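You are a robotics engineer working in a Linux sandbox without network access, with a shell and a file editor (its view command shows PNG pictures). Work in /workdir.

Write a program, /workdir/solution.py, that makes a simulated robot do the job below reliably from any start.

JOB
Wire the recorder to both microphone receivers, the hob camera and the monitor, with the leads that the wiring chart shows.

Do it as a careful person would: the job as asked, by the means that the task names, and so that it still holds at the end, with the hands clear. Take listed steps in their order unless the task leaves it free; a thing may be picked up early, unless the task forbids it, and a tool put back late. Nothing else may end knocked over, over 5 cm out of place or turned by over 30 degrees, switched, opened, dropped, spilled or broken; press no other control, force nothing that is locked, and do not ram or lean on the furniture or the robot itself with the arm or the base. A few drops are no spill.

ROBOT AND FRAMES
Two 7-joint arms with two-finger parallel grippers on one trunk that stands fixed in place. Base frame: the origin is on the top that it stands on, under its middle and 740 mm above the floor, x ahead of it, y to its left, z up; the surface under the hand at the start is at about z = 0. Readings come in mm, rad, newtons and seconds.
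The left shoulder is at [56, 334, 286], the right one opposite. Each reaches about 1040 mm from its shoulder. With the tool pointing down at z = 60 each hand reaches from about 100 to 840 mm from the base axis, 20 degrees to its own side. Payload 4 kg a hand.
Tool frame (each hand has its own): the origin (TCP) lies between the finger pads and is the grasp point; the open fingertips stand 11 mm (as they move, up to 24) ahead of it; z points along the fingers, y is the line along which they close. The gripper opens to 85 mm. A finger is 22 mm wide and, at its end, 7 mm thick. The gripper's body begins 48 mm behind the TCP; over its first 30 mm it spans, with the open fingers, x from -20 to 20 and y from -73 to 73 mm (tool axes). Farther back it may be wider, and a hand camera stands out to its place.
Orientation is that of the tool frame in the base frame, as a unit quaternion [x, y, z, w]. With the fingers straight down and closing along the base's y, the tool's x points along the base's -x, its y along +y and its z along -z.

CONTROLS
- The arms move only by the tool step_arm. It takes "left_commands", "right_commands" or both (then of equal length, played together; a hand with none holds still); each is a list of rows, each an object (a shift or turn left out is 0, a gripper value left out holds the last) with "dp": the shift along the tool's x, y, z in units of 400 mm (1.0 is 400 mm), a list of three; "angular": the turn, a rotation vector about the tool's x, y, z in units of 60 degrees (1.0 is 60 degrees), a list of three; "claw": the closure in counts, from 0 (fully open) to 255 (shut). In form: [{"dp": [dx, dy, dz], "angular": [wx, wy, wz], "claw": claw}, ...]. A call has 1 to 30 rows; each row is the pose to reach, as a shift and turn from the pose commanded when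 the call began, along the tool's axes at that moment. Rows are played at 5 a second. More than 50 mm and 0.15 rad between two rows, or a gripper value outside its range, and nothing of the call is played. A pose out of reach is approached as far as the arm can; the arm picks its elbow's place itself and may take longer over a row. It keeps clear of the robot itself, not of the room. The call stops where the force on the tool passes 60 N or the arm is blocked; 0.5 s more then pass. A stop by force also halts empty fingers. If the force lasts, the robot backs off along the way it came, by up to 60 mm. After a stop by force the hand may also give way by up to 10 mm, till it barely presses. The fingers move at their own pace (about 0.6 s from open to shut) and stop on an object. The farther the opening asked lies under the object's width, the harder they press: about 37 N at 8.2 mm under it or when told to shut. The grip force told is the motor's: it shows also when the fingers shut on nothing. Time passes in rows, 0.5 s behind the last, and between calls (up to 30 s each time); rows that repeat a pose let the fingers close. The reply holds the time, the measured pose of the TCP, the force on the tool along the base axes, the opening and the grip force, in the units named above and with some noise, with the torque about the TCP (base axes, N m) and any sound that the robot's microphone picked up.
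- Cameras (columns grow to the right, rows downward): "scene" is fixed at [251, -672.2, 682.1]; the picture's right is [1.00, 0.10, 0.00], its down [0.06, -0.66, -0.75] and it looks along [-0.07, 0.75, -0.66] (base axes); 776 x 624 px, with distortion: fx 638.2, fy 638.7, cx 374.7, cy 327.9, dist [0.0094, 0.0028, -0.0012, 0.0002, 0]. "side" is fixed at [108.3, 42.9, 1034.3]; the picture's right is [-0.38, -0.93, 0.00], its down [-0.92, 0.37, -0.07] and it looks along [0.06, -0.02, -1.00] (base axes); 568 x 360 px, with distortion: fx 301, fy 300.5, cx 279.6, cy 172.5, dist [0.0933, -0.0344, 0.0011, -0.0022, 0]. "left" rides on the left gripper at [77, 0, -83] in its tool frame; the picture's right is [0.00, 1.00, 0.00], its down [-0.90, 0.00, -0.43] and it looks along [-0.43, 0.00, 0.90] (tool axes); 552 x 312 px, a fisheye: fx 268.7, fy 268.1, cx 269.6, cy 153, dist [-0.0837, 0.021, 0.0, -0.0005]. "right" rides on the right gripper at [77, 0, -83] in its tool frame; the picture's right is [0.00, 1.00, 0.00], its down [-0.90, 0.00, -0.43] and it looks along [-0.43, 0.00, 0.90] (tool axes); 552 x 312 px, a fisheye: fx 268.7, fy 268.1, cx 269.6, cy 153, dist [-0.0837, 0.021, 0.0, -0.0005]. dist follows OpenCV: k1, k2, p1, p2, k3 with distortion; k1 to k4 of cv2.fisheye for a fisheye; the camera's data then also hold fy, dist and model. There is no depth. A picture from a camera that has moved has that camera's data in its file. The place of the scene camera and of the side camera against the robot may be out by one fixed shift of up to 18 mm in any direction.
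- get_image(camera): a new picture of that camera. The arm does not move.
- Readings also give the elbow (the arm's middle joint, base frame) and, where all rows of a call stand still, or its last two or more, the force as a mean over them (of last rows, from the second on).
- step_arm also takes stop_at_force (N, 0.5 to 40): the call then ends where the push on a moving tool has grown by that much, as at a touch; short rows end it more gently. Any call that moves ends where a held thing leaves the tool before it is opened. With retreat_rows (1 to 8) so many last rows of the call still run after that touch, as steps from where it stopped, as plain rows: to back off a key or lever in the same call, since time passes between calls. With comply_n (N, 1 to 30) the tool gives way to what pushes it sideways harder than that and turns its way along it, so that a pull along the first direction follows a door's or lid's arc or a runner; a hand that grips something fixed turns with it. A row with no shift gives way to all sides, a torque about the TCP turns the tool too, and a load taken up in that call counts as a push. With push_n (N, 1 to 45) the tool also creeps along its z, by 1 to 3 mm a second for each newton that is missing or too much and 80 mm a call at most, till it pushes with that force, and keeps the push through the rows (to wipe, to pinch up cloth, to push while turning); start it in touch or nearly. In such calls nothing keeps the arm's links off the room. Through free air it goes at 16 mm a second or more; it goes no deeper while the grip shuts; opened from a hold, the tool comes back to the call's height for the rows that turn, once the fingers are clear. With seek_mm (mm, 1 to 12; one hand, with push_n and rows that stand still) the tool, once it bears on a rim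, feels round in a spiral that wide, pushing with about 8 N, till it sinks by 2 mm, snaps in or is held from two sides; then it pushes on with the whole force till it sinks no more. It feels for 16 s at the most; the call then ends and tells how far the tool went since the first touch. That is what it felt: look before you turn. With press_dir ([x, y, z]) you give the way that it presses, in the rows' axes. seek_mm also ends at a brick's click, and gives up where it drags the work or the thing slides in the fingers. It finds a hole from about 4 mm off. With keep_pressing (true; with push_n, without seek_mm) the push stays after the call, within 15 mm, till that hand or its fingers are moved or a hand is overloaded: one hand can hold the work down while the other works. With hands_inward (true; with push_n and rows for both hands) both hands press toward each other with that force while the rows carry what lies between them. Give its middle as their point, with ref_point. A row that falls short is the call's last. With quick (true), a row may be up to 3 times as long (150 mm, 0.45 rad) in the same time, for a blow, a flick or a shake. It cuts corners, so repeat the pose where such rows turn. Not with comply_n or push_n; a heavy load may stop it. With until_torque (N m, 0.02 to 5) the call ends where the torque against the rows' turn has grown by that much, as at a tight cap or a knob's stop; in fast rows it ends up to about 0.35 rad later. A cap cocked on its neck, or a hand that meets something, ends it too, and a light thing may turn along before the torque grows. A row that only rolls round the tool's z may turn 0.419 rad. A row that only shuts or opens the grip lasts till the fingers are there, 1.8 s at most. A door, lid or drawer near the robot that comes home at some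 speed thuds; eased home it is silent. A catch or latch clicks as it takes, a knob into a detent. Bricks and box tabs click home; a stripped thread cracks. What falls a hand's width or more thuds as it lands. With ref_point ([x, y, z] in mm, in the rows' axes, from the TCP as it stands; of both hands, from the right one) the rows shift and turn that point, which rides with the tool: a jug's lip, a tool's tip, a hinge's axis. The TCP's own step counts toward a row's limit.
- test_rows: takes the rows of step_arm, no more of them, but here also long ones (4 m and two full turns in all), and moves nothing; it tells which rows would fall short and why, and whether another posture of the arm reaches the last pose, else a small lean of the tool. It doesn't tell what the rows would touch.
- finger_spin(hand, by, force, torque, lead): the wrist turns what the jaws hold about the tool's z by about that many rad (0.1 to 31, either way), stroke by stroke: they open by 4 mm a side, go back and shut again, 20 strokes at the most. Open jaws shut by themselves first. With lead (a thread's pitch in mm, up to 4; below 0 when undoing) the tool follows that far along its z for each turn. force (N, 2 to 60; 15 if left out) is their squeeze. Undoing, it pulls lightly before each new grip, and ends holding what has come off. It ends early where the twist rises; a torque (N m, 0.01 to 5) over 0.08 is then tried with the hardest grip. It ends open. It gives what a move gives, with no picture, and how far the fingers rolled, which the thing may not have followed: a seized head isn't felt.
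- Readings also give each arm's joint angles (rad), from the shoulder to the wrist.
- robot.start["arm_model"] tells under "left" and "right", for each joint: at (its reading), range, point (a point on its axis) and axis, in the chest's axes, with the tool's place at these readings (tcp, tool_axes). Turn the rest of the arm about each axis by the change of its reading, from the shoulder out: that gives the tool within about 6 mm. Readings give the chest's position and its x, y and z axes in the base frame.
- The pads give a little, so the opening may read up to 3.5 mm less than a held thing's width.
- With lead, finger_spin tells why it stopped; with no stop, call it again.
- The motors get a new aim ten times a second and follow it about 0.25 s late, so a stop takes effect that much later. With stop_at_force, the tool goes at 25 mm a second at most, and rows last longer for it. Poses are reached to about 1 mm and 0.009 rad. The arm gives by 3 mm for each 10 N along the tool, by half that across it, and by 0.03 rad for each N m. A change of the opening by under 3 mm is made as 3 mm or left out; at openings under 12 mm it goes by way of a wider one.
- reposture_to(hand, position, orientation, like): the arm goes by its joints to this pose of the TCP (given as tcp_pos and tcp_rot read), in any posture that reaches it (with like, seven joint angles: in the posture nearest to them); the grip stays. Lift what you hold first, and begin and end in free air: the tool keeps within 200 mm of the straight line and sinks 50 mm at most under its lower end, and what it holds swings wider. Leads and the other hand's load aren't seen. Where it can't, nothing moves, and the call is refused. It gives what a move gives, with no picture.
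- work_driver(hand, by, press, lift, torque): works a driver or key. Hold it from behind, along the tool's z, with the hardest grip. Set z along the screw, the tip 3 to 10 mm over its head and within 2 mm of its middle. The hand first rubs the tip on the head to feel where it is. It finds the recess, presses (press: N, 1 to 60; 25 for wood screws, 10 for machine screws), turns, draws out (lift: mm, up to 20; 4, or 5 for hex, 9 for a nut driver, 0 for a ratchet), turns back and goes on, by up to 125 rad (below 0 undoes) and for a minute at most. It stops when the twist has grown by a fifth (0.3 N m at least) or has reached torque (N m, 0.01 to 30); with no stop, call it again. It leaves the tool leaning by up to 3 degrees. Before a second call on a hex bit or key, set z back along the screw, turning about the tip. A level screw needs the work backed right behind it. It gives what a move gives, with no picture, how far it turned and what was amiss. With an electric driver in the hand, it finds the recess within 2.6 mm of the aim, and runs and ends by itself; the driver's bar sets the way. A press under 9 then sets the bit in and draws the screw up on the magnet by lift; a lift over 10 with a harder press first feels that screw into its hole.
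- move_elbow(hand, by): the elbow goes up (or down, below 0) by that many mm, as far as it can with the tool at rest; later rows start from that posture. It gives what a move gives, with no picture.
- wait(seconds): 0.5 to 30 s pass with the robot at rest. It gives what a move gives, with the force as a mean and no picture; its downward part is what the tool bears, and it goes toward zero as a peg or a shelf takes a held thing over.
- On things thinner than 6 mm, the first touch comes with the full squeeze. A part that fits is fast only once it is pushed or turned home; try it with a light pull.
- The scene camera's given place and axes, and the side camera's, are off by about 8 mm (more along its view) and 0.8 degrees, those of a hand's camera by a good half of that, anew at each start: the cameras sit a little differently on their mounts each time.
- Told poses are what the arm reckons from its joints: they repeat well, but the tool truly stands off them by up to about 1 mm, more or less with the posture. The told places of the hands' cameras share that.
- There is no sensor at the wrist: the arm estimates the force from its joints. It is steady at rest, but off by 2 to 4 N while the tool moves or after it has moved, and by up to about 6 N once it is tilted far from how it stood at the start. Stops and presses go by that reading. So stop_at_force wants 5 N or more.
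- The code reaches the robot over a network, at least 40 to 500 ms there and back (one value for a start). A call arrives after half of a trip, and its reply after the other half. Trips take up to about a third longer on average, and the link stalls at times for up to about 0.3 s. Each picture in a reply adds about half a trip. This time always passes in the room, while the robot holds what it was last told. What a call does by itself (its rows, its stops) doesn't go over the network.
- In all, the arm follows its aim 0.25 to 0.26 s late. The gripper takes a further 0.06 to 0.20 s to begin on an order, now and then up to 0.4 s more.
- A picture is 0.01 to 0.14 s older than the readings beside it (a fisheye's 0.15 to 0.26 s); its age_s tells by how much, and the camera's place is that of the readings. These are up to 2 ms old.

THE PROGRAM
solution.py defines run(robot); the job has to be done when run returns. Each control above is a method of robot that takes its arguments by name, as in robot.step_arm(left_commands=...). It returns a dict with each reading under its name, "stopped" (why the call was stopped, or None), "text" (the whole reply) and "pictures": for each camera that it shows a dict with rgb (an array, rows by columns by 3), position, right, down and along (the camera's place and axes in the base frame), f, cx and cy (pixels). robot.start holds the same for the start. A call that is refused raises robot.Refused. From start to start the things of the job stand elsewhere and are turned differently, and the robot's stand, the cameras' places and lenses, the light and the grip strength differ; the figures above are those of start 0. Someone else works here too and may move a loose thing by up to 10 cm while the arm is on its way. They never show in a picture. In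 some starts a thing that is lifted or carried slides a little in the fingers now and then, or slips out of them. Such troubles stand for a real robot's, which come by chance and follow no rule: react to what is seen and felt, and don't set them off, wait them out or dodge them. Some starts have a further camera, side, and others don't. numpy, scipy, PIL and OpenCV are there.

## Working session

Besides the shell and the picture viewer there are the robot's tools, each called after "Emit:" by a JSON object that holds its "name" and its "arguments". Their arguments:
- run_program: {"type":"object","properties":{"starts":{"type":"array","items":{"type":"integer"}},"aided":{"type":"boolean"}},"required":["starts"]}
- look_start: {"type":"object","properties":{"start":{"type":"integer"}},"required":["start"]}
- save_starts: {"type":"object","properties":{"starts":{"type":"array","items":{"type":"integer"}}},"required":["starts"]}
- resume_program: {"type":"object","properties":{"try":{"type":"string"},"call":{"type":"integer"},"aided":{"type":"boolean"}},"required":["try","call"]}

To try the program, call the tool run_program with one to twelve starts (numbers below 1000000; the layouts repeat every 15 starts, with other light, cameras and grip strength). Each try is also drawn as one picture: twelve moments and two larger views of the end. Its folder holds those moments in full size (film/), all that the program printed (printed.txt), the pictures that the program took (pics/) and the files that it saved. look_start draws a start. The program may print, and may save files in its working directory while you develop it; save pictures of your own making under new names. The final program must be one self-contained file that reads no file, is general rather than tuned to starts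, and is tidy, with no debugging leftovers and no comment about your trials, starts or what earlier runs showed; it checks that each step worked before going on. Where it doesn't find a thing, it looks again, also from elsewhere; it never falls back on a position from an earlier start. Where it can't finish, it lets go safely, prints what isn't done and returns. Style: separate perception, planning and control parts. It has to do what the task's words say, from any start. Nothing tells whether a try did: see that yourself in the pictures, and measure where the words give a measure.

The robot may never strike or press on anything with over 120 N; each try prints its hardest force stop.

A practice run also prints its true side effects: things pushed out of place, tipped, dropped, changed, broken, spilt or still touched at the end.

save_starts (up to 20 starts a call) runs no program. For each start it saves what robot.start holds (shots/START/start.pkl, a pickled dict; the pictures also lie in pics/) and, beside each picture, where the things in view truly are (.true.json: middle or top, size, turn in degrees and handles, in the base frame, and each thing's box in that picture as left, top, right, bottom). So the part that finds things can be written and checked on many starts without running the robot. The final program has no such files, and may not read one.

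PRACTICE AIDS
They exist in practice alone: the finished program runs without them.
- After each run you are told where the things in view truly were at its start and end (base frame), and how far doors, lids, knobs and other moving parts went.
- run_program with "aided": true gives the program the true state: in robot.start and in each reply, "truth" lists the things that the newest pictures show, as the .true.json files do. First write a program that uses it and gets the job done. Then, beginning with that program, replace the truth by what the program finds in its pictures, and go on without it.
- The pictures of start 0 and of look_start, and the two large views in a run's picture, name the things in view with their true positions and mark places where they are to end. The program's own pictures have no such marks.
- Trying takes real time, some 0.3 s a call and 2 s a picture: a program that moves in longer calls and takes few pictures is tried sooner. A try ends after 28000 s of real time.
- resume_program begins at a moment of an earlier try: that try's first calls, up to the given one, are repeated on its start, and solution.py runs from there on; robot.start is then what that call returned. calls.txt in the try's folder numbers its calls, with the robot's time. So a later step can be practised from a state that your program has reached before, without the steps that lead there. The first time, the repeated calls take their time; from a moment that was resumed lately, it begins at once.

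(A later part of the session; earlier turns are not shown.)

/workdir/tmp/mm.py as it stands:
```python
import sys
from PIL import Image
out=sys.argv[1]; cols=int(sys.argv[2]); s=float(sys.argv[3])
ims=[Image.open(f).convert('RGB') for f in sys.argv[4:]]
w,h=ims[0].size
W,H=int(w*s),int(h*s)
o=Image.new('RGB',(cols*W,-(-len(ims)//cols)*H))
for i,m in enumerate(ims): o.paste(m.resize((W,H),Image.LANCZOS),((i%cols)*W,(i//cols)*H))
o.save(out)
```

Emit:
{"name": "run_program", "arguments": {"starts": [600,601,602,603,604,605,606,607,608,609,610,611]}}

```text
start 600: the program ran to its end; ended at 830 s after 383 calls; force stops 0; side effects: none; picture: runs/045_start600/film.png
truly, at the start (base frame, mm): blue lead middle [192.0, 317.0, 4.0]; blue jack plug middle [234.0, 172.0, 8.0], turned -178.0 degrees; blue jack plug middle [192.0, 154.0, 8.0], turned -175.0 degrees; red lead middle [153.0, 249.0, 3.0]; red jack plug middle [109.0, 97.0, 8.0], turned 155.0 degrees; red jack plug middle [66.0, 118.0, 8.0], turned 156.0 degrees; yellow lead middle [224.0, -139.0, 5.0]; yellow video plug middle [254.0, 4.0, 6.0], turned 0.0 degrees; yellow video plug middle [206.0, 9.0, 6.0], turned -7.0 degrees; green lead middle [191.0, -208.0, 3.0]; green video plug middle [120.0, -81.0, 6.0], turned 38.0 degrees; green video plug middle [87.0, -103.0, 6.0], turned 35.0 degrees; wiring chart middle [614.0, -50.0, 178.0], turned -94.0 degrees
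truly, at the end (base frame, mm): blue lead middle [184.0, 202.0, 20.0]; blue jack plug middle [313.0, 345.0, 42.0], turned -90.0 degrees; blue jack plug middle [313.0, 39.0, 42.0], turned -91.0 degrees; red lead middle [162.0, 159.0, 20.0]; red jack plug middle [313.0, 225.0, 42.0], turned -90.0 degrees; red jack plug middle [313.0, 87.0, 42.0], turned -90.0 degrees; yellow lead middle [184.0, -173.0, 21.0]; yellow video plug middle [302.0, -310.0, 42.0], turned -91.0 degrees; yellow video plug middle [302.0, -9.0, 42.0], turned -89.0 degrees; green lead middle [161.0, -126.0, 22.0]; green video plug middle [302.0, -185.0, 42.0], turned -90.0 degrees; green video plug middle [302.0, -57.0, 42.0], turned -90.0 degrees; press handle middle [380.0, 710.0, 12.0], turned -90.0 degrees
All four leads are plugged in at both ends.

start 601: the program ran to its end; ended at 839 s after 409 calls; force stops 0; side effects: none; picture: runs/045_start601/film.png
truly, at the start (base frame, mm): blue lead middle [258.0, 286.0, 3.0]; blue jack plug middle [299.0, 133.0, 8.0], turned -174.0 degrees; blue jack plug middle [251.0, 128.0, 8.0], turned -174.0 degrees; red lead middle [166.0, 311.0, 3.0]; red jack plug middle [142.0, 155.0, 8.0], turned 163.0 degrees; red jack plug middle [96.0, 169.0, 8.0], turned 163.0 degrees; yellow lead middle [242.0, -130.0, 3.0]; yellow video plug middle [223.0, 16.0, 6.0], turned 17.0 degrees; yellow video plug middle [177.0, 2.0, 6.0], turned 17.0 degrees; green lead middle [204.0, -311.0, 3.0]; green video plug middle [152.0, -173.0, 6.0], turned 30.0 degrees; green video plug middle [111.0, -197.0, 6.0], turned 30.0 degrees; wiring chart middle [632.0, -51.0, 178.0], turned -89.0 degrees
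truly, at the end (base frame, mm): blue lead middle [182.0, 192.0, 21.0]; blue jack plug middle [313.0, 345.0, 42.0], turned -90.0 degrees; blue jack plug middle [313.0, 39.0, 42.0], turned -90.0 degrees; red lead middle [163.0, 166.0, 18.0]; red jack plug middle [313.0, 225.0, 42.0], turned -90.0 degrees; red jack plug middle [313.0, 87.0, 42.0], turned -90.0 degrees; yellow lead middle [249.0, -190.0, 22.0]; yellow video plug middle [303.0, -310.0, 42.0], turned -90.0 degrees; yellow video plug middle [302.0, -9.0, 42.0], turned -89.0 degrees; green lead middle [161.0, -126.0, 20.0]; green video plug middle [302.0, -185.0, 42.0], turned -90.0 degrees; green video plug middle [302.0, -57.0, 42.0], turned -90.0 degrees; press handle middle [380.0, 710.0, 12.0], turned -90.0 degrees; press spindle middle [380.0, 870.0, 56.0], turned -90.0 degrees
All four leads are plugged in at both ends.

start 602: the program ran to its end; ended at 805 s after 357 calls; force stops 0; side effects: none; picture: runs/045_start602/film.png
truly, at the start (base frame, mm): blue lead middle [246.0, 285.0, 3.0]; blue jack plug middle [282.0, 131.0, 8.0], turned -176.0 degrees; blue jack plug middle [234.0, 128.0, 8.0], turned -176.0 degrees; red lead middle [103.0, 135.0, 3.0]; red jack plug middle [142.0, -17.0, 8.0], turned -174.0 degrees; red jack plug middle [95.0, -22.0, 8.0], turned -174.0 degrees; yellow lead middle [265.0, -191.0, 3.0]; yellow video plug middle [242.0, -44.0, 6.0], turned 24.0 degrees; yellow video plug middle [199.0, -64.0, 6.0], turned 24.0 degrees; green lead middle [175.0, -243.0, 3.0]; green video plug middle [124.0, -105.0, 6.0], turned 30.0 degrees; green video plug middle [82.0, -129.0, 6.0], turned 30.0 degrees; wiring chart middle [607.0, 3.0,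 178.0], turned -85.0 degrees
truly, at the end (base frame, mm): blue lead middle [183.0, 193.0, 19.0]; blue jack plug middle [313.0, 345.0, 42.0], turned -90.0 degrees; blue jack plug middle [313.0, 39.0, 42.0], turned -90.0 degrees; red lead middle [162.0, 158.0, 19.0]; red jack plug middle [313.0, 225.0, 42.0], turned -90.0 degrees; red jack plug middle [313.0, 87.0, 42.0], turned -90.0 degrees; yellow lead middle [248.0, -188.0, 25.0]; yellow video plug middle [302.0, -310.0, 43.0], turned -90.0 degrees; yellow video plug middle [302.0, -9.0, 42.0], turned -90.0 degrees; green lead middle [161.0, -123.0, 21.0]; green video plug middle [302.0, -185.0, 42.0], turned -90.0 degrees; green video plug middle [302.0, -57.0, 43.0], turned -90.0 degrees
All four leads are plugged in at both ends.

start 603: the program ran to its end; ended at 715 s after 374 calls; force stops 0; side effects: none; picture: runs/045_start603/film.png
truly, at the start (base frame, mm): blue lead middle [284.0, 242.0, 3.0]; blue jack plug middle [302.0, 85.0, 8.0], turned 178.0 degrees; blue jack plug middle [254.0, 87.0, 8.0], turned 178.0 degrees; red lead middle [192.0, 275.0, 3.0]; red jack plug middle [146.0, 125.0, 8.0], turned 154.0 degrees; red jack plug middle [103.0, 146.0, 8.0], turned 154.0 degrees; yellow lead middle [273.0, -279.0, 3.0]; yellow video plug middle [255.0, -131.0, 6.0], turned 21.0 degrees; yellow video plug middle [210.0, -148.0, 6.0], turned 21.0 degrees; green lead middle [66.0, -135.0, 3.0]; green video plug middle [155.0, -17.0, 6.0], turned -28.0 degrees; green video plug middle [113.0, 5.0, 6.0], turned -28.0 degrees; wiring chart middle [615.0, 15.0, 178.0], turned -108.0 degrees
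truly, at the end (base frame, mm): blue lead middle [202.0, 214.0, 25.0]; blue jack plug middle [313.0, 345.0, 42.0], turned -90.0 degrees; blue jack plug middle [313.0, 39.0, 42.0], turned -90.0 degrees; red lead middle [197.0, 198.0, 20.0]; red jack plug middle [313.0, 225.0, 42.0], turned -90.0 degrees; red jack plug middle [313.0, 87.0, 42.0], turned -90.0 degrees; yellow lead middle [180.0, -158.0, 20.0]; yellow video plug middle [302.0, -310.0, 42.0], turned -90.0 degrees; yellow video plug middle [302.0, -9.0, 42.0], turned -90.0 degrees; green lead middle [161.0, -123.0, 21.0]; green video plug middle [302.0, -185.0, 42.0], turned -90.0 degrees; green video plug middle [302.0, -57.0, 43.0], turned -90.0 degrees
All four leads are plugged in at both ends.

start 604: the program ran to its end; ended at 984 s after 437 calls; force stops 0; side effects: none; picture: runs/045_start604/film.png
truly, at the start (base frame, mm): blue lead middle [280.0, 272.0, 3.0]; blue jack plug middle [250.0, 114.0, 8.0], turned 145.0 degrees; blue jack plug middle [211.0, 142.0, 8.0], turned 145.0 degrees; red lead middle [76.0, 141.0, 3.0]; red jack plug middle [131.0, -7.0, 8.0], turned -168.0 degrees; red jack plug middle [85.0, -16.0, 8.0], turned -168.0 degrees; yellow lead middle [296.0, -121.0, 34.0]; yellow video plug middle [264.0, 17.0, 6.0], turned 35.0 degrees; yellow video plug middle [224.0, -10.0, 6.0], turned 35.0 degrees; green lead middle [192.0, -297.0, 3.0]; green video plug middle [172.0, -151.0, 6.0], turned 17.0 degrees; green video plug middle [126.0, -166.0, 6.0], turned 17.0 degrees; wiring chart middle [619.0, 113.0, 178.0], turned -91.0 degrees
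truly, at the end (base frame, mm): blue lead middle [182.0, 188.0, 18.0]; blue jack plug middle [313.0, 345.0, 42.0], turned -90.0 degrees; blue jack plug middle [313.0, 39.0, 42.0], turned -91.0 degrees; red lead middle [162.0, 158.0, 19.0]; red jack plug middle [313.0, 225.0, 42.0], turned -90.0 degrees; red jack plug middle [313.0, 87.0, 42.0], turned -90.0 degrees; yellow lead middle [245.0, -199.0, 23.0]; yellow video plug middle [302.0, -9.0, 42.0], turned -89.0 degrees; yellow video plug middle [303.0, -310.0, 42.0], turned -90.0 degrees; green lead middle [161.0, -126.0, 19.0]; green video plug middle [302.0, -185.0, 42.0], turned -90.0 degrees; green video plug middle [302.0, -57.0, 41.0], turned -90.0 degrees; press handle middle [380.0, 710.0, 12.0], turned -90.0 degrees
All four leads are plugged in at both ends.

start 605: the program ran to its end; ended at 1181 s after 459 calls; force stops 0; side effects: none; picture: runs/045_start605/film.png
truly, at the start (base frame, mm): blue lead middle [295.0, 595.0, 3.0]; blue jack plug middle [293.0, 435.0, 8.0], turned 154.0 degrees; blue jack plug middle [250.0, 456.0, 8.0], turned 154.0 degrees; red lead middle [62.0, 622.0, 3.0]; red jack plug middle [134.0, 482.0, 8.0], turned -161.0 degrees; red jack plug middle [89.0, 467.0, 8.0], turned -161.0 degrees; yellow lead middle [221.0, 170.0, 3.0]; yellow video plug middle [230.0, 317.0, 6.0], turned 6.0 degrees; yellow video plug middle [182.0, 312.0, 6.0], turned 6.0 degrees; green lead middle [117.0, 90.0, 3.0]; green video plug middle [120.0, 237.0, 6.0], turned 9.0 degrees; green video plug middle [72.0, 230.0, 6.0], turned 9.0 degrees; wiring chart middle [605.0, 251.0, 178.0], turned -72.0 degrees
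truly, at the end (base frame, mm): blue lead middle [185.0, 482.0, 21.0]; blue jack plug middle [313.0, 645.0, 42.0], turned -90.0 degrees; blue jack plug middle [313.0, 339.0, 42.0], turned -90.0 degrees; red lead middle [163.0, 465.0, 19.0]; red jack plug middle [313.0, 525.0, 42.0], turned -90.0 degrees; red jack plug middle [313.0, 387.0, 42.0], turned -90.0 degrees; yellow lead middle [183.0, 133.0, 22.0]; yellow video plug middle [302.0, -10.0, 42.0], turned -90.0 degrees; yellow video plug middle [302.0, 291.0, 42.0], turned -89.0 degrees; green lead middle [161.0, 174.0, 22.0]; green video plug middle [302.0, 243.0, 43.0], turned -90.0 degrees
All four leads are plugged in at both ends.

start 606: the program ran to its end; ended at 1382 s after 650 calls; force stops 0; side effects: none; picture: runs/045_start606/film.png
truly, at the start (base frame, mm): blue lead middle [287.0, 547.0, 3.0]; blue jack plug middle [283.0, 387.0, 8.0], turned 162.0 degrees; blue jack plug middle [237.0, 402.0, 8.0], turned 162.0 degrees; red lead middle [102.0, 593.0, 3.0]; red jack plug middle [115.0, 436.0, 8.0], turned 176.0 degrees; red jack plug middle [67.0, 440.0, 8.0], turned 176.0 degrees; yellow lead middle [312.0, 138.0, 34.0]; yellow video plug middle [289.0, 271.0, 6.0], turned 21.0 degrees; yellow video plug middle [244.0, 254.0, 6.0], turned 21.0 degrees; green lead middle [172.0, 43.0, 3.0]; green video plug middle [168.0, 191.0, 6.0], turned 11.0 degrees; green video plug middle [121.0, 181.0, 6.0], turned 11.0 degrees; wiring chart middle [594.0, 253.0, 178.0], turned -101.0 degrees
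truly, at the end (base frame, mm): blue lead middle [183.0, 499.0, 24.0]; blue jack plug middle [313.0, 339.0, 42.0], turned 90.0 degrees; blue jack plug middle [313.0, 645.0, 42.0], turned 90.0 degrees; red lead middle [162.0, 464.0, 20.0]; red jack plug middle [313.0, 525.0, 42.0], turned -90.0 degrees; red jack plug middle [313.0, 387.0, 42.0], turned -90.0 degrees; yellow lead middle [233.0, 98.0, 26.0]; yellow video plug middle [302.0, -10.0, 43.0], turned -90.0 degrees; yellow video plug middle [302.0, 291.0, 42.0], turned 91.0 degrees; green lead middle [161.0, 176.0, 22.0]; green video plug middle [302.0, 115.0, 42.0], turned -90.0 degrees; green video plug middle [302.0, 243.0, 42.0], turned -90.0 degrees
The blue lead: something lies in the place that was to be free.
The blue lead: the fingers met something 5 mm too early.
All four leads are plugged in at both ends.

start 607: the program ran to its end; ended at 917 s after 413 calls; force stops 0; side effects: none; picture: runs/045_start607/film.png
truly, at the start (base frame, mm): blue lead middle [267.0, 290.0, 3.0]; blue jack plug middle [257.0, 131.0, 8.0], turned 163.0 degrees; blue jack plug middle [210.0, 145.0, 8.0], turned 163.0 degrees; red lead middle [95.0, 147.0, 3.0]; red jack plug middle [177.0, 13.0, 8.0], turned -157.0 degrees; red jack plug middle [133.0, -6.0, 8.0], turned -157.0 degrees; yellow lead middle [284.0, -134.0, 3.0]; yellow video plug middle [301.0, 15.0, 6.0], turned 15.0 degrees; yellow video plug middle [255.0, 3.0, 6.0], turned 15.0 degrees; green lead middle [165.0, -275.0, 3.0]; green video plug middle [175.0, -128.0, 6.0], turned 6.0 degrees; green video plug middle [127.0, -133.0, 6.0], turned 6.0 degrees; wiring chart middle [605.0, 46.0, 178.0], turned -83.0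 degrees
truly, at the end (base frame, mm): blue lead middle [182.0, 191.0, 19.0]; blue jack plug middle [313.0, 345.0, 42.0], turned -90.0 degrees; blue jack plug middle [313.0, 39.0, 42.0], turned -91.0 degrees; red lead middle [162.0, 158.0, 19.0]; red jack plug middle [313.0, 225.0, 42.0], turned -90.0 degrees; red jack plug middle [313.0, 87.0, 42.0], turned -90.0 degrees; yellow lead middle [179.0, -152.0, 21.0]; yellow video plug middle [302.0, -310.0, 42.0], turned -91.0 degrees; yellow video plug middle [302.0, -9.0, 42.0], turned -90.0 degrees; green lead middle [162.0, -131.0, 19.0]; green video plug middle [302.0, -185.0, 42.0], turned -90.0 degrees; green video plug middle [302.0, -57.0, 42.0], turned -90.0 degrees; press handle middle [380.0, 710.0, 12.0], turned -90.0 degrees; press spindle middle [380.0, 870.0, 56.0], turned -90.0 degrees
All four leads are plugged in at both ends.

start 608: the program ran to its end; ended at 1036 s after 513 calls; force stops 0; side effects: none; picture: runs/045_start608/film.png
truly, at the start (base frame, mm): blue lead middle [154.0, 580.0, 7.0]; blue jack plug middle [237.0, 446.0, 7.0], turned 33.0 degrees; blue jack plug middle [194.0, 435.0, 8.0], turned 12.0 degrees; red lead middle [120.0, 591.0, 4.0]; red jack plug middle [143.0, 438.0, 7.0], turned -178.0 degrees; red jack plug middle [94.0, 433.0, 7.0], turned -178.0 degrees; yellow lead middle [276.0, 44.0, 3.0]; yellow video plug middle [256.0, 193.0, 6.0], turned 27.0 degrees; yellow video plug middle [213.0, 171.0, 6.0], turned 27.0 degrees; green lead middle [112.0, 178.0, 3.0]; green video plug middle [211.0, 287.0, 6.0], turned -33.0 degrees; green video plug middle [171.0, 313.0, 6.0], turned -33.0 degrees; wiring chart middle [604.0, 220.0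, 178.0], turned -96.0 degrees
truly, at the end (base frame, mm): blue lead middle [198.0, 493.0, 31.0]; blue jack plug middle [313.0, 645.0, 42.0], turned 90.0 degrees; blue jack plug middle [313.0, 339.0, 42.0], turned 90.0 degrees; red lead middle [161.0, 460.0, 22.0]; red jack plug middle [313.0, 525.0, 42.0], turned -90.0 degrees; red jack plug middle [313.0, 387.0, 42.0], turned -90.0 degrees; yellow lead middle [181.0, 146.0, 21.0]; yellow video plug middle [302.0, -9.0, 42.0], turned -91.0 degrees; yellow video plug middle [302.0, 291.0, 42.0], turned -90.0 degrees; green lead middle [161.0, 176.0, 20.0]; green video plug middle [302.0, 115.0, 42.0], turned -90.0 degrees; green video plug middle [302.0, 243.0, 42.0], turned -90.0 degrees
All four leads are plugged in at both ends.

start 609: the program ran to its end; ended at 1002 s after 456 calls; force stops 0; side effects: none; picture: runs/045_start609/film.png
truly, at the start (base frame, mm): blue lead middle [292.0, 335.0, 3.0]; blue jack plug middle [271.0, 176.0, 8.0], turned 149.0 degrees; blue jack plug middle [229.0, 201.0, 8.0], turned 149.0 degrees; red lead middle [23.0, 187.0, 3.0]; red jack plug middle [138.0, 79.0, 8.0], turned -142.0 degrees; red jack plug middle [100.0, 49.0, 8.0], turned -142.0 degrees; yellow lead middle [274.0, -301.0, 3.0]; yellow video plug middle [307.0, -157.0, 6.0], turned -4.0 degrees; yellow video plug middle [259.0, -154.0, 6.0], turned -4.0 degrees; green lead middle [224.0, -174.0, 3.0]; green video plug middle [225.0, -23.0, 6.0], turned 25.0 degrees; green video plug middle [181.0, -44.0, 6.0], turned 25.0 degrees; wiring chart middle [622.0, 41.0, 178.0], turned -87.0 degrees
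truly, at the end (base frame, mm): blue lead middle [183.0, 187.0, 18.0]; blue jack plug middle [313.0, 345.0, 42.0], turned -90.0 degrees; blue jack plug middle [313.0, 39.0, 42.0], turned -90.0 degrees; red lead middle [162.0, 153.0, 20.0]; red jack plug middle [313.0, 225.0, 42.0], turned -90.0 degrees; red jack plug middle [313.0, 87.0, 42.0], turned -90.0 degrees; yellow lead middle [183.0, -167.0, 22.0]; yellow video plug middle [302.0, -310.0, 42.0], turned -91.0 degrees; yellow video plug middle [302.0, -10.0, 42.0], turned -89.0 degrees; green lead middle [173.0, -134.0, 19.0]; green video plug middle [302.0, -57.0, 42.0], turned -90.0 degrees; green video plug middle [302.0, -185.0, 42.0], turned -90.0 degrees; press handle middle [380.0, 710.0, 12.0], turned -90.0 degrees; press spindle middle [380.0, 870.0, 56.0], turned -90.0 degrees
All four leads are plugged in at both ends.

start 610: the program ran to its end; ended at 820 s after 420 calls; force stops 0; side effects: none; picture: runs/045_start610/film.png
truly, at the start (base frame, mm): blue lead middle [327.0, 207.0, 36.0]; blue jack plug middle [275.0, 73.0, 8.0], turned 152.0 degrees; blue jack plug middle [231.0, 96.0, 7.0], turned 152.0 degrees; red lead middle [212.0, 319.0, 3.0]; red jack plug middle [158.0, 172.0, 8.0], turned 151.0 degrees; red jack plug middle [116.0, 195.0, 8.0], turned 151.0 degrees; yellow lead middle [214.0, -206.0, 3.0]; yellow video plug middle [281.0, -84.0, 6.0], turned -12.0 degrees; yellow video plug middle [241.0, -54.0, 6.0], turned -14.0 degrees; green lead middle [161.0, -238.0, 5.0]; green video plug middle [129.0, -93.0, 6.0], turned 20.0 degrees; green video plug middle [90.0, -111.0, 6.0], turned 16.0 degrees; wiring chart middle [604.0, 39.0, 178.0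], turned -85.0 degrees
truly, at the end (base frame, mm): blue lead middle [182.0, 183.0, 23.0]; blue jack plug middle [313.0, 39.0, 42.0], turned 90.0 degrees; blue jack plug middle [313.0, 345.0, 42.0], turned 90.0 degrees; red lead middle [164.0, 168.0, 17.0]; red jack plug middle [313.0, 225.0, 42.0], turned -90.0 degrees; red jack plug middle [313.0, 87.0, 42.0], turned -90.0 degrees; yellow lead middle [180.0, -164.0, 21.0]; yellow video plug middle [303.0, -310.0, 42.0], turned -90.0 degrees; yellow video plug middle [302.0, -9.0, 41.0], turned -90.0 degrees; green lead middle [162.0, -131.0, 18.0]; green video plug middle [302.0, -185.0, 42.0], turned -91.0 degrees; green video plug middle [303.0, -57.0, 42.0], turned -90.0 degrees; press handle middle [380.0, 710.0, 12.0], turned -90.0 degrees; press spindle middle [380.0, 870.0, 56.0], turned -90.0 degrees
All four leads are plugged in at both ends.

start 611: the program ran to its end; ended at 1149 s after 556 calls; force stops 0; side effects: none; picture: runs/045_start611/film.png
truly, at the start (base frame, mm): blue lead middle [210.0, 534.0, 3.0]; blue jack plug middle [297.0, 404.0, 8.0], turned -158.0 degrees; blue jack plug middle [254.0, 381.0, 8.0], turned -154.0 degrees; red lead middle [176.0, 641.0, 4.0]; red jack plug middle [155.0, 483.0, 8.0], turned 166.0 degrees; red jack plug middle [108.0, 500.0, 8.0], turned 166.0 degrees; yellow lead middle [187.0, 156.0, 3.0]; yellow video plug middle [197.0, 292.0, 6.0], turned -12.0 degrees; yellow video plug middle [150.0, 302.0, 6.0], turned -12.0 degrees; green lead middle [95.0, -4.0, 3.0]; green video plug middle [154.0, 131.0, 6.0], turned -14.0 degrees; green video plug middle [108.0, 142.0, 6.0], turned -14.0 degrees; wiring chart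 middle [602.0, 414.0, 178.0], turned -93.0 degrees
truly, at the end (base frame, mm): blue lead middle [182.0, 493.0, 20.0]; blue jack plug middle [313.0, 645.0, 42.0], turned -90.0 degrees; blue jack plug middle [313.0, 339.0, 42.0], turned -90.0 degrees; red lead middle [161.0, 458.0, 21.0]; red jack plug middle [313.0, 525.0, 42.0], turned -90.0 degrees; red jack plug middle [313.0, 387.0, 42.0], turned -90.0 degrees; yellow lead middle [182.0, 132.0, 22.0]; yellow video plug middle [302.0, -10.0, 42.0], turned -91.0 degrees; yellow video plug middle [302.0, 291.0, 42.0], turned -90.0 degrees; green lead middle [162.0, 167.0, 19.0]; green video plug middle [302.0, 115.0, 42.0], turned -90.0 degrees; green video plug middle [302.0, 243.0, 43.0], turned -90.0 degrees
The yellow lead: the right hand did not arrive (6 mm short).
All four leads are plugged in at both ends.
```

```bash
cd /workdir && ls runs/045_start605/pics | grep -v json | tail -5; python tmp/mm.py tmp/v2.png 3 0.9 runs/045_start605/film/11* $(ls runs/045_start605/pics/*.png | tail -5)
```

```text
489_right.png
501_right.png
505_right.png
509_right.png
516_left.png
```

View /workdir/tmp/v2.png

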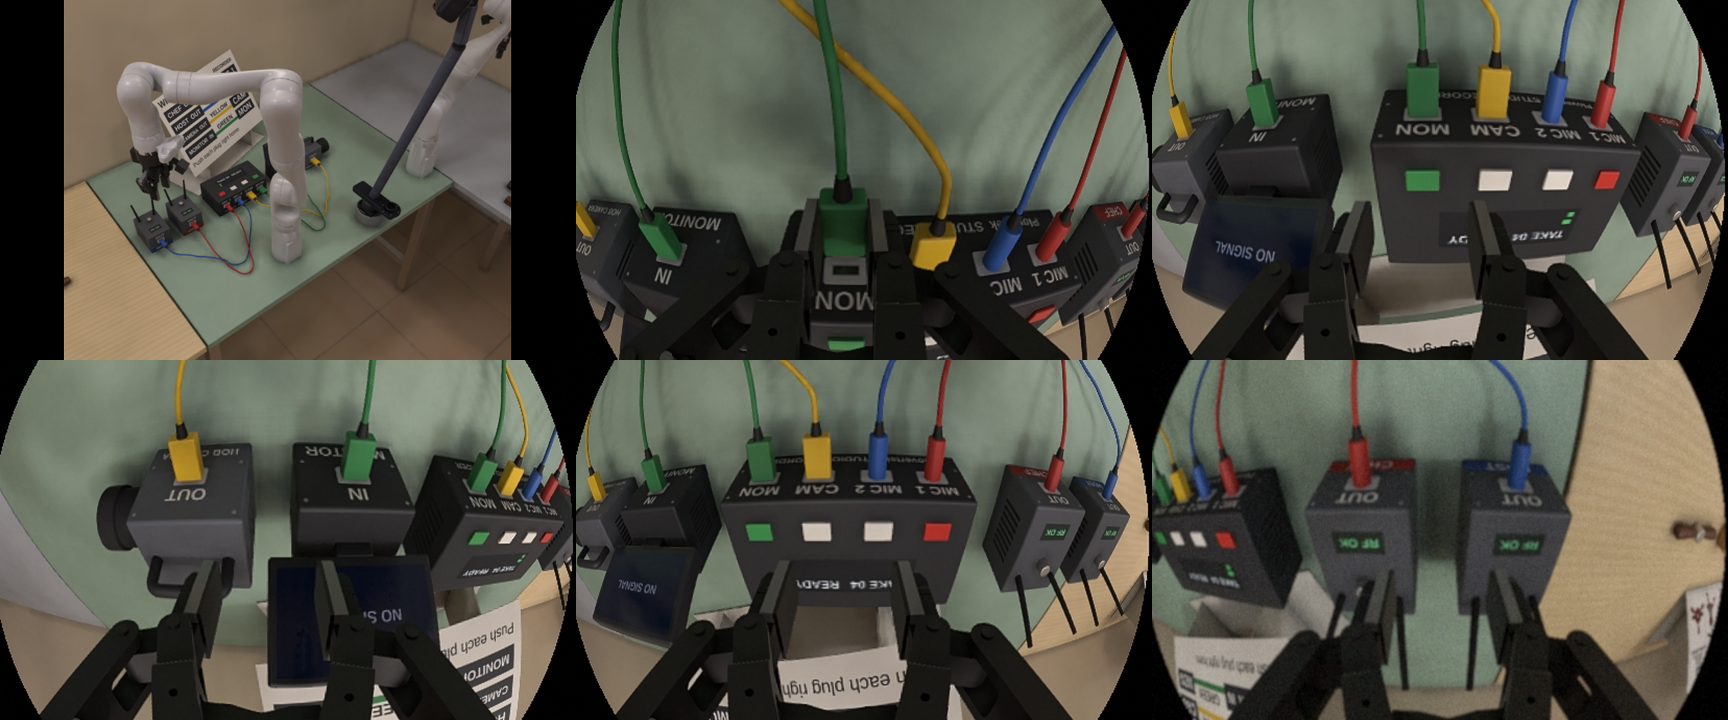

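Emit:
{"name": "run_program", "arguments": {"starts": [612,613,614,621,623,625,626,627,636,639]}}

```text
start 612: the program ran to its end; ended at 890 s after 439 calls; force stops 0; side effects: none; picture: runs/046_start612/film.png
truly, at the start (base frame, mm): blue lead middle [280.0, 240.0, 3.0]; blue jack plug middle [258.0, 81.0, 8.0], turned 152.0 degrees; blue jack plug middle [215.0, 103.0, 8.0], turned 152.0 degrees; red lead middle [141.0, 96.0, 3.0]; red jack plug middle [256.0, -12.0, 8.0], turned -142.0 degrees; red jack plug middle [218.0, -42.0, 8.0], turned -142.0 degrees; yellow lead middle [292.0, -256.0, 3.0]; yellow video plug middle [298.0, -106.0, 6.0], turned 20.0 degrees; yellow video plug middle [253.0, -122.0, 6.0], turned 20.0 degrees; green lead middle [148.0, -242.0, 3.0]; green video plug middle [142.0, -95.0, 6.0], turned 12.0 degrees; green video plug middle [95.0, -105.0, 6.0], turned 12.0 degrees; wiring chart middle [604.0, 53.0, 178.0], turned -95.0 degrees
truly, at the end (base frame, mm): blue lead middle [244.0, 225.0, 23.0]; blue jack plug middle [313.0, 39.0, 42.0], turned -91.0 degrees; blue jack plug middle [313.0, 345.0, 42.0], turned -90.0 degrees; red lead middle [162.0, 159.0, 20.0]; red jack plug middle [313.0, 225.0, 42.0], turned -90.0 degrees; red jack plug middle [313.0, 87.0, 42.0], turned -90.0 degrees; yellow lead middle [193.0, -166.0, 21.0]; yellow video plug middle [303.0, -310.0, 42.0], turned -90.0 degrees; yellow video plug middle [302.0, -9.0, 42.0], turned -88.0 degrees; green lead middle [178.0, -145.0, 24.0]; green video plug middle [302.0, -185.0, 42.0], turned -90.0 degrees; green video plug middle [303.0, -57.0, 42.0], turned -90.0 degrees; press handle middle [380.0, 710.0, 12.0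], turned -90.0 degrees; press spindle middle [380.0, 870.0, 56.0], turned -90.0 degrees
The blue lead: the right hand did not arrive (stopped in row 4 (right hand): the force on the tool changed by as much as was asked; the commanded pose now lies on the row's line, as far along as the tool got).
All four leads are plugged in at both ends.

start 613: the program ran to its end; ended at 730 s after 365 calls; force stops 0; side effects: none; picture: runs/046_start613/film.png
truly, at the start (base frame, mm): blue lead middle [202.0, 238.0, 5.0]; blue jack plug middle [256.0, 99.0, 7.0], turned -176.0 degrees; blue jack plug middle [206.0, 73.0, 7.0], turned -171.0 degrees; red lead middle [155.0, 249.0, 4.0]; red jack plug middle [110.0, 98.0, 7.0], turned 160.0 degrees; red jack plug middle [68.0, 118.0, 7.0], turned 154.0 degrees; yellow lead middle [262.0, -185.0, 3.0]; yellow video plug middle [261.0, -35.0, 6.0], turned 16.0 degrees; yellow video plug middle [215.0, -49.0, 6.0], turned 16.0 degrees; green lead middle [184.0, -171.0, 3.0]; green video plug middle [165.0, -24.0, 6.0], turned 17.0 degrees; green video plug middle [119.0, -38.0, 6.0], turned 17.0 degrees; wiring chart middle [575.0, -31.0, 178.0], turned -90.0 degrees
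truly, at the end (base frame, mm): blue lead middle [218.0, 219.0, 25.0]; blue jack plug middle [313.0, 345.0, 42.0], turned -90.0 degrees; blue jack plug middle [313.0, 39.0, 42.0], turned -90.0 degrees; red lead middle [165.0, 180.0, 22.0]; red jack plug middle [313.0, 225.0, 42.0], turned -90.0 degrees; red jack plug middle [313.0, 87.0, 42.0], turned -90.0 degrees; yellow lead middle [181.0, -168.0, 22.0]; yellow video plug middle [302.0, -310.0, 42.0], turned -90.0 degrees; yellow video plug middle [302.0, -10.0, 42.0], turned -88.0 degrees; green lead middle [161.0, -122.0, 22.0]; green video plug middle [303.0, -185.0, 42.0], turned -90.0 degrees; green video plug middle [302.0, -57.0, 43.0], turned -90.0 degrees; press handle middle [380.0, 710.0, 12.0], turned -90.0 degrees
All four leads are plugged in at both ends.

start 614: the program ran to its end; ended at 1374 s after 619 calls; force stops 0; side effects: none; picture: runs/046_start614/film.png
truly, at the start (base frame, mm): blue lead middle [285.0, 117.0, 4.0]; blue jack plug middle [290.0, -43.0, 8.0], turned 160.0 degrees; blue jack plug middle [245.0, -26.0, 8.0], turned 160.0 degrees; red lead middle [255.0, 255.0, 3.0]; red jack plug middle [275.0, 99.0, 8.0], turned 179.0 degrees; red jack plug middle [227.0, 100.0, 8.0], turned 179.0 degrees; yellow lead middle [243.0, -272.0, 3.0]; yellow video plug middle [291.0, -132.0, 6.0], turned -9.0 degrees; yellow video plug middle [244.0, -124.0, 6.0], turned -9.0 degrees; green lead middle [73.0, -162.0, 3.0]; green video plug middle [150.0, -36.0, 6.0], turned -22.0 degrees; green video plug middle [105.0, -18.0, 6.0], turned -22.0 degrees; wiring chart middle [618.0, 26.0, 178.0], turned -88.0 degrees
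truly, at the end (base frame, mm): blue lead middle [181.0, 190.0, 20.0]; blue jack plug middle [313.0, 345.0, 42.0], turned -90.0 degrees; blue jack plug middle [313.0, 39.0, 42.0], turned -90.0 degrees; red lead middle [194.0, 201.0, 16.0]; red jack plug middle [313.0, 225.0, 42.0], turned -90.0 degrees; red jack plug middle [313.0, 87.0, 42.0], turned -90.0 degrees; yellow lead middle [180.0, -161.0, 20.0]; yellow video plug middle [302.0, -309.0, 42.0], turned -92.0 degrees; yellow video plug middle [302.0, -9.0, 43.0], turned -90.0 degrees; green lead middle [161.0, -118.0, 22.0]; green video plug middle [302.0, -185.0, 43.0], turned -90.0 degrees; green video plug middle [302.0, -57.0, 43.0], turned -90.0 degrees; press handle middle [380.0, 710.0, 12.0], turned -90.0 degrees; press spindle middle [380.0, 870.0, 56.0], turned -90.0 degrees
The blue lead: the right hand did not arrive (9 mm short).
The blue lead: the fingers met something 14 mm too early.
The blue lead: the fingers hold 3.1 mm instead of 15.0 mm.
All four leads are plugged in at both ends.

start 621: the program ran to its end; ended at 1443 s after 658 calls; force stops 0; side effects: none; picture: runs/046_start621/film.png
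truly, at the start (base frame, mm): blue lead middle [287.0, 547.0, 3.0]; blue jack plug middle [283.0, 387.0, 8.0], turned 162.0 degrees; blue jack plug middle [237.0, 402.0, 8.0], turned 162.0 degrees; red lead middle [102.0, 593.0, 3.0]; red jack plug middle [115.0, 436.0, 8.0], turned 176.0 degrees; red jack plug middle [67.0, 440.0, 8.0], turned 176.0 degrees; yellow lead middle [312.0, 138.0, 34.0]; yellow video plug middle [289.0, 271.0, 6.0], turned 21.0 degrees; yellow video plug middle [244.0, 254.0, 6.0], turned 21.0 degrees; green lead middle [172.0, 43.0, 3.0]; green video plug middle [168.0, 191.0, 6.0], turned 11.0 degrees; green video plug middle [121.0, 181.0, 6.0], turned 11.0 degrees; wiring chart middle [594.0, 253.0, 178.0], turned -101.0 degrees
truly, at the end (base frame, mm): blue lead middle [198.0, 494.0, 29.0]; blue jack plug middle [313.0, 339.0, 42.0], turned -90.0 degrees; blue jack plug middle [313.0, 645.0, 42.0], turned -90.0 degrees; red lead middle [161.0, 459.0, 21.0]; red jack plug middle [313.0, 525.0, 42.0], turned -90.0 degrees; red jack plug middle [313.0, 387.0, 42.0], turned -90.0 degrees; yellow lead middle [224.0, 115.0, 35.0]; yellow video plug middle [302.0, -10.0, 42.0], turned -90.0 degrees; yellow video plug middle [302.0, 291.0, 42.0], turned 90.0 degrees; green lead middle [161.0, 176.0, 22.0]; green video plug middle [302.0, 115.0, 42.0], turned -89.0 degrees; green video plug middle [302.0, 243.0, 42.0], turned -90.0 degrees
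The red lead: the plug did not go home.
All four leads are plugged in at both ends.

start 623: the program ran to its end; ended at 1234 s after 630 calls; force stops 0; side effects: none; picture: runs/046_start623/film.png
truly, at the start (base frame, mm): blue lead middle [154.0, 580.0, 7.0]; blue jack plug middle [237.0, 446.0, 7.0], turned 33.0 degrees; blue jack plug middle [194.0, 435.0, 8.0], turned 12.0 degrees; red lead middle [120.0, 591.0, 4.0]; red jack plug middle [143.0, 438.0, 7.0], turned -178.0 degrees; red jack plug middle [94.0, 433.0, 7.0], turned -178.0 degrees; yellow lead middle [276.0, 44.0, 3.0]; yellow video plug middle [256.0, 193.0, 6.0], turned 27.0 degrees; yellow video plug middle [213.0, 171.0, 6.0], turned 27.0 degrees; green lead middle [112.0, 178.0, 3.0]; green video plug middle [211.0, 287.0, 6.0], turned -33.0 degrees; green video plug middle [171.0, 313.0, 6.0], turned -33.0 degrees; wiring chart middle [604.0, 220.0, 178.0], turned -96.0 degrees
truly, at the end (base frame, mm): blue lead middle [206.0, 493.0, 31.0]; blue jack plug middle [313.0, 645.0, 42.0], turned 90.0 degrees; blue jack plug middle [313.0, 339.0, 42.0], turned 90.0 degrees; red lead middle [162.0, 458.0, 18.0]; red jack plug middle [313.0, 525.0, 42.0], turned -90.0 degrees; red jack plug middle [313.0, 387.0, 42.0], turned -90.0 degrees; yellow lead middle [181.0, 146.0, 22.0]; yellow video plug middle [302.0, -10.0, 42.0], turned -90.0 degrees; yellow video plug middle [302.0, 291.0, 42.0], turned -89.0 degrees; green lead middle [162.0, 165.0, 19.0]; green video plug middle [302.0, 115.0, 42.0], turned -90.0 degrees; green video plug middle [302.0, 243.0, 42.0], turned -90.0 degrees
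The blue lead: reposture_to was refused: it found no way there; nothing moved.
The blue lead: reposture_to was refused: it found no way there; nothing moved.
The blue lead: reposture_to was refused: it found no way there; nothing moved.
The blue lead: reposture_to was refused: it found no way there; nothing moved.
The blue lead: reposture_to was refused: it found no way there; nothing moved.
The blue lead: reposture_to was refused: it found no way there; nothing moved.
The blue lead: reposture_to was refused: it found no way there; nothing moved.
The blue lead: reposture_to was refused: it found no way there; nothing moved.
All four leads are plugged in at both ends.

start 625: the program ran to its end; ended at 981 s after 457 calls; force stops 0; side effects: none; picture: runs/046_start625/film.png
truly, at the start (base frame, mm): blue lead middle [327.0, 207.0, 36.0]; blue jack plug middle [275.0, 72.0, 8.0], turned 152.0 degrees; blue jack plug middle [232.0, 96.0, 7.0], turned 152.0 degrees; red lead middle [212.0, 319.0, 3.0]; red jack plug middle [158.0, 172.0, 8.0], turned 151.0 degrees; red jack plug middle [116.0, 195.0, 8.0], turned 151.0 degrees; yellow lead middle [214.0, -206.0, 3.0]; yellow video plug middle [281.0, -84.0, 6.0], turned -12.0 degrees; yellow video plug middle [241.0, -54.0, 6.0], turned -14.0 degrees; green lead middle [161.0, -238.0, 5.0]; green video plug middle [129.0, -93.0, 6.0], turned 20.0 degrees; green video plug middle [90.0, -111.0, 6.0], turned 16.0 degrees; wiring chart middle [604.0, 38.0, 178.0], turned -85.0 degrees
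truly, at the end (base frame, mm): blue lead middle [182.0, 183.0, 23.0]; blue jack plug middle [313.0, 39.0, 42.0], turned 89.0 degrees; blue jack plug middle [313.0, 345.0, 42.0], turned 90.0 degrees; red lead middle [164.0, 168.0, 16.0]; red jack plug middle [313.0, 225.0, 42.0], turned -90.0 degrees; red jack plug middle [313.0, 87.0, 42.0], turned -90.0 degrees; yellow lead middle [180.0, -164.0, 21.0]; yellow video plug middle [302.0, -310.0, 42.0], turned -90.0 degrees; yellow video plug middle [302.0, -9.0, 42.0], turned -89.0 degrees; green lead middle [162.0, -131.0, 18.0]; green video plug middle [302.0, -185.0, 42.0], turned -91.0 degrees; green video plug middle [302.0, -57.0, 42.0], turned -90.0 degrees
The green lead: the fingers met something 5 mm too early.
All four leads are plugged in at both ends.

start 626: the program ran to its end; ended at 1259 s after 619 calls; force stops 0; side effects: none; picture: runs/046_start626/film.png
truly, at the start (base frame, mm): blue lead middle [210.0, 534.0, 3.0]; blue jack plug middle [297.0, 404.0, 8.0], turned -158.0 degrees; blue jack plug middle [254.0, 381.0, 8.0], turned -154.0 degrees; red lead middle [176.0, 641.0, 4.0]; red jack plug middle [154.0, 483.0, 8.0], turned 166.0 degrees; red jack plug middle [108.0, 500.0, 8.0], turned 167.0 degrees; yellow lead middle [187.0, 156.0, 3.0]; yellow video plug middle [197.0, 292.0, 6.0], turned -12.0 degrees; yellow video plug middle [150.0, 302.0, 6.0], turned -12.0 degrees; green lead middle [95.0, -4.0, 3.0]; green video plug middle [154.0, 131.0, 6.0], turned -14.0 degrees; green video plug middle [108.0, 143.0, 6.0], turned -14.0 degrees; wiring chart middle [602.0, 415.0, 178.0], turned -93.0 degrees
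truly, at the end (base frame, mm): blue lead middle [182.0, 493.0, 20.0]; blue jack plug middle [313.0, 645.0, 42.0], turned -90.0 degrees; blue jack plug middle [313.0, 339.0, 42.0], turned -90.0 degrees; red lead middle [161.0, 458.0, 21.0]; red jack plug middle [313.0, 525.0, 42.0], turned -90.0 degrees; red jack plug middle [313.0, 387.0, 42.0], turned -90.0 degrees; yellow lead middle [182.0, 133.0, 24.0]; yellow video plug middle [302.0, -9.0, 42.0], turned -91.0 degrees; yellow video plug middle [302.0, 291.0, 42.0], turned -90.0 degrees; green lead middle [162.0, 166.0, 17.0]; green video plug middle [302.0, 115.0, 42.0], turned -90.0 degrees; green video plug middle [302.0, 243.0, 42.0], turned -90.0 degrees
All four leads are plugged in at both ends.

start 627: the program ran to its end; ended at 884 s after 399 calls; force stops 0; side effects: none; picture: runs/046_start627/film.png
truly, at the start (base frame, mm): blue lead middle [280.0, 240.0, 3.0]; blue jack plug middle [258.0, 81.0, 8.0], turned 152.0 degrees; blue jack plug middle [215.0, 103.0, 8.0], turned 152.0 degrees; red lead middle [141.0, 96.0, 3.0]; red jack plug middle [256.0, -12.0, 8.0], turned -142.0 degrees; red jack plug middle [218.0, -42.0, 8.0], turned -142.0 degrees; yellow lead middle [292.0, -257.0, 3.0]; yellow video plug middle [298.0, -106.0, 6.0], turned 20.0 degrees; yellow video plug middle [252.0, -122.0, 6.0], turned 20.0 degrees; green lead middle [148.0, -242.0, 3.0]; green video plug middle [142.0, -95.0, 6.0], turned 12.0 degrees; green video plug middle [95.0, -105.0, 6.0], turned 12.0 degrees; wiring chart middle [604.0, 53.0, 178.0], turned -95.0 degrees
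truly, at the end (base frame, mm): blue lead middle [183.0, 190.0, 18.0]; blue jack plug middle [313.0, 345.0, 42.0], turned -90.0 degrees; blue jack plug middle [313.0, 39.0, 42.0], turned -90.0 degrees; red lead middle [162.0, 158.0, 20.0]; red jack plug middle [313.0, 225.0, 42.0], turned -90.0 degrees; red jack plug middle [313.0, 87.0, 42.0], turned -90.0 degrees; yellow lead middle [198.0, -166.0, 24.0]; yellow video plug middle [302.0, -310.0, 42.0], turned -90.0 degrees; yellow video plug middle [302.0, -9.0, 42.0], turned -88.0 degrees; green lead middle [183.0, -154.0, 24.0]; green video plug middle [302.0, -185.0, 42.0], turned -90.0 degrees; green video plug middle [302.0, -58.0, 42.0], turned -89.0 degrees; press handle middle [380.0, 710.0, 12.0], turned -90.0 degrees; press spindle middle [380.0, 870.0, 56.0], turned -90.0 degrees
All four leads are plugged in at both ends.

start 636: the program ran to its end; ended at 1149 s after 541 calls; force stops 0; side effects: none; picture: runs/046_start636/film.png
truly, at the start (base frame, mm): blue lead middle [287.0, 547.0, 3.0]; blue jack plug middle [283.0, 387.0, 8.0], turned 162.0 degrees; blue jack plug middle [237.0, 402.0, 8.0], turned 162.0 degrees; red lead middle [102.0, 593.0, 3.0]; red jack plug middle [115.0, 436.0, 8.0], turned 176.0 degrees; red jack plug middle [67.0, 440.0, 8.0], turned 176.0 degrees; yellow lead middle [312.0, 138.0, 34.0]; yellow video plug middle [289.0, 271.0, 6.0], turned 21.0 degrees; yellow video plug middle [244.0, 254.0, 6.0], turned 21.0 degrees; green lead middle [172.0, 43.0, 3.0]; green video plug middle [168.0, 191.0, 6.0], turned 11.0 degrees; green video plug middle [121.0, 181.0, 6.0], turned 11.0 degrees; wiring chart middle [594.0, 253.0, 178.0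], turned -101.0 degrees
truly, at the end (base frame, mm): blue lead middle [182.0, 494.0, 16.0]; blue jack plug middle [313.0, 645.0, 42.0], turned -90.0 degrees; blue jack plug middle [313.0, 339.0, 42.0], turned -90.0 degrees; red lead middle [172.0, 457.0, 22.0]; red jack plug middle [313.0, 387.0, 42.0], turned -90.0 degrees; red jack plug middle [313.0, 525.0, 42.0], turned -90.0 degrees; yellow lead middle [256.0, 97.0, 23.0]; yellow video plug middle [302.0, -10.0, 42.0], turned -90.0 degrees; yellow video plug middle [302.0, 291.0, 41.0], turned 90.0 degrees; green lead middle [161.0, 176.0, 18.0]; green video plug middle [302.0, 115.0, 41.0], turned -90.0 degrees; green video plug middle [302.0, 243.0, 41.0], turned -90.0 degrees
All four leads are plugged in at both ends.

start 639: the program ran to its end; ended at 1113 s after 562 calls; force stops 0; side effects: none; picture: runs/046_start639/film.png
truly, at the start (base frame, mm): blue lead middle [292.0, 335.0, 3.0]; blue jack plug middle [271.0, 176.0, 8.0], turned 149.0 degrees; blue jack plug middle [229.0, 201.0, 8.0], turned 149.0 degrees; red lead middle [23.0, 187.0, 3.0]; red jack plug middle [138.0, 79.0, 8.0], turned -142.0 degrees; red jack plug middle [100.0, 49.0, 8.0], turned -142.0 degrees; yellow lead middle [274.0, -301.0, 3.0]; yellow video plug middle [307.0, -157.0, 6.0], turned -4.0 degrees; yellow video plug middle [259.0, -154.0, 6.0], turned -4.0 degrees; green lead middle [224.0, -174.0, 3.0]; green video plug middle [225.0, -23.0, 6.0], turned 25.0 degrees; green video plug middle [181.0, -44.0, 6.0], turned 25.0 degrees; wiring chart middle [622.0, 41.0, 178.0], turned -87.0 degrees
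truly, at the end (base frame, mm): blue lead middle [182.0, 189.0, 18.0]; blue jack plug middle [313.0, 345.0, 42.0], turned -90.0 degrees; blue jack plug middle [313.0, 39.0, 42.0], turned -90.0 degrees; red lead middle [162.0, 158.0, 20.0]; red jack plug middle [313.0, 225.0, 42.0], turned -90.0 degrees; red jack plug middle [313.0, 87.0, 42.0], turned -90.0 degrees; yellow lead middle [178.0, -156.0, 21.0]; yellow video plug middle [302.0, -308.0, 41.0], turned -95.0 degrees; yellow video plug middle [302.0, -9.0, 42.0], turned -90.0 degrees; green lead middle [170.0, -125.0, 20.0]; green video plug middle [302.0, -57.0, 42.0], turned -90.0 degrees; green video plug middle [302.0, -185.0, 42.0], turned -90.0 degrees; press handle middle [380.0, 710.0, 12.0], turned -90.0 degrees; press spindle middle [380.0, 870.0, 56.0], turned -90.0 degrees
All four leads are plugged in at both ends.
```

```bash
cd /workdir; grep -n -i -B3 "refus" runs/046_start623/calls.txt | cut -c1-260 | head -40; head -5 runs/046_start623/calls.txt | cut -c1-200; python tmp/mm.py tmp/v2.png 2 1.3 $(ls runs/046_start639/pics/*.png | tail -3 | head -2)
```

```text
1 1.4 s step_arm
2 2.8 s step_arm
3 4.1 s step_arm
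4 5.5 s step_arm
5 8.0 s reposture_to
```

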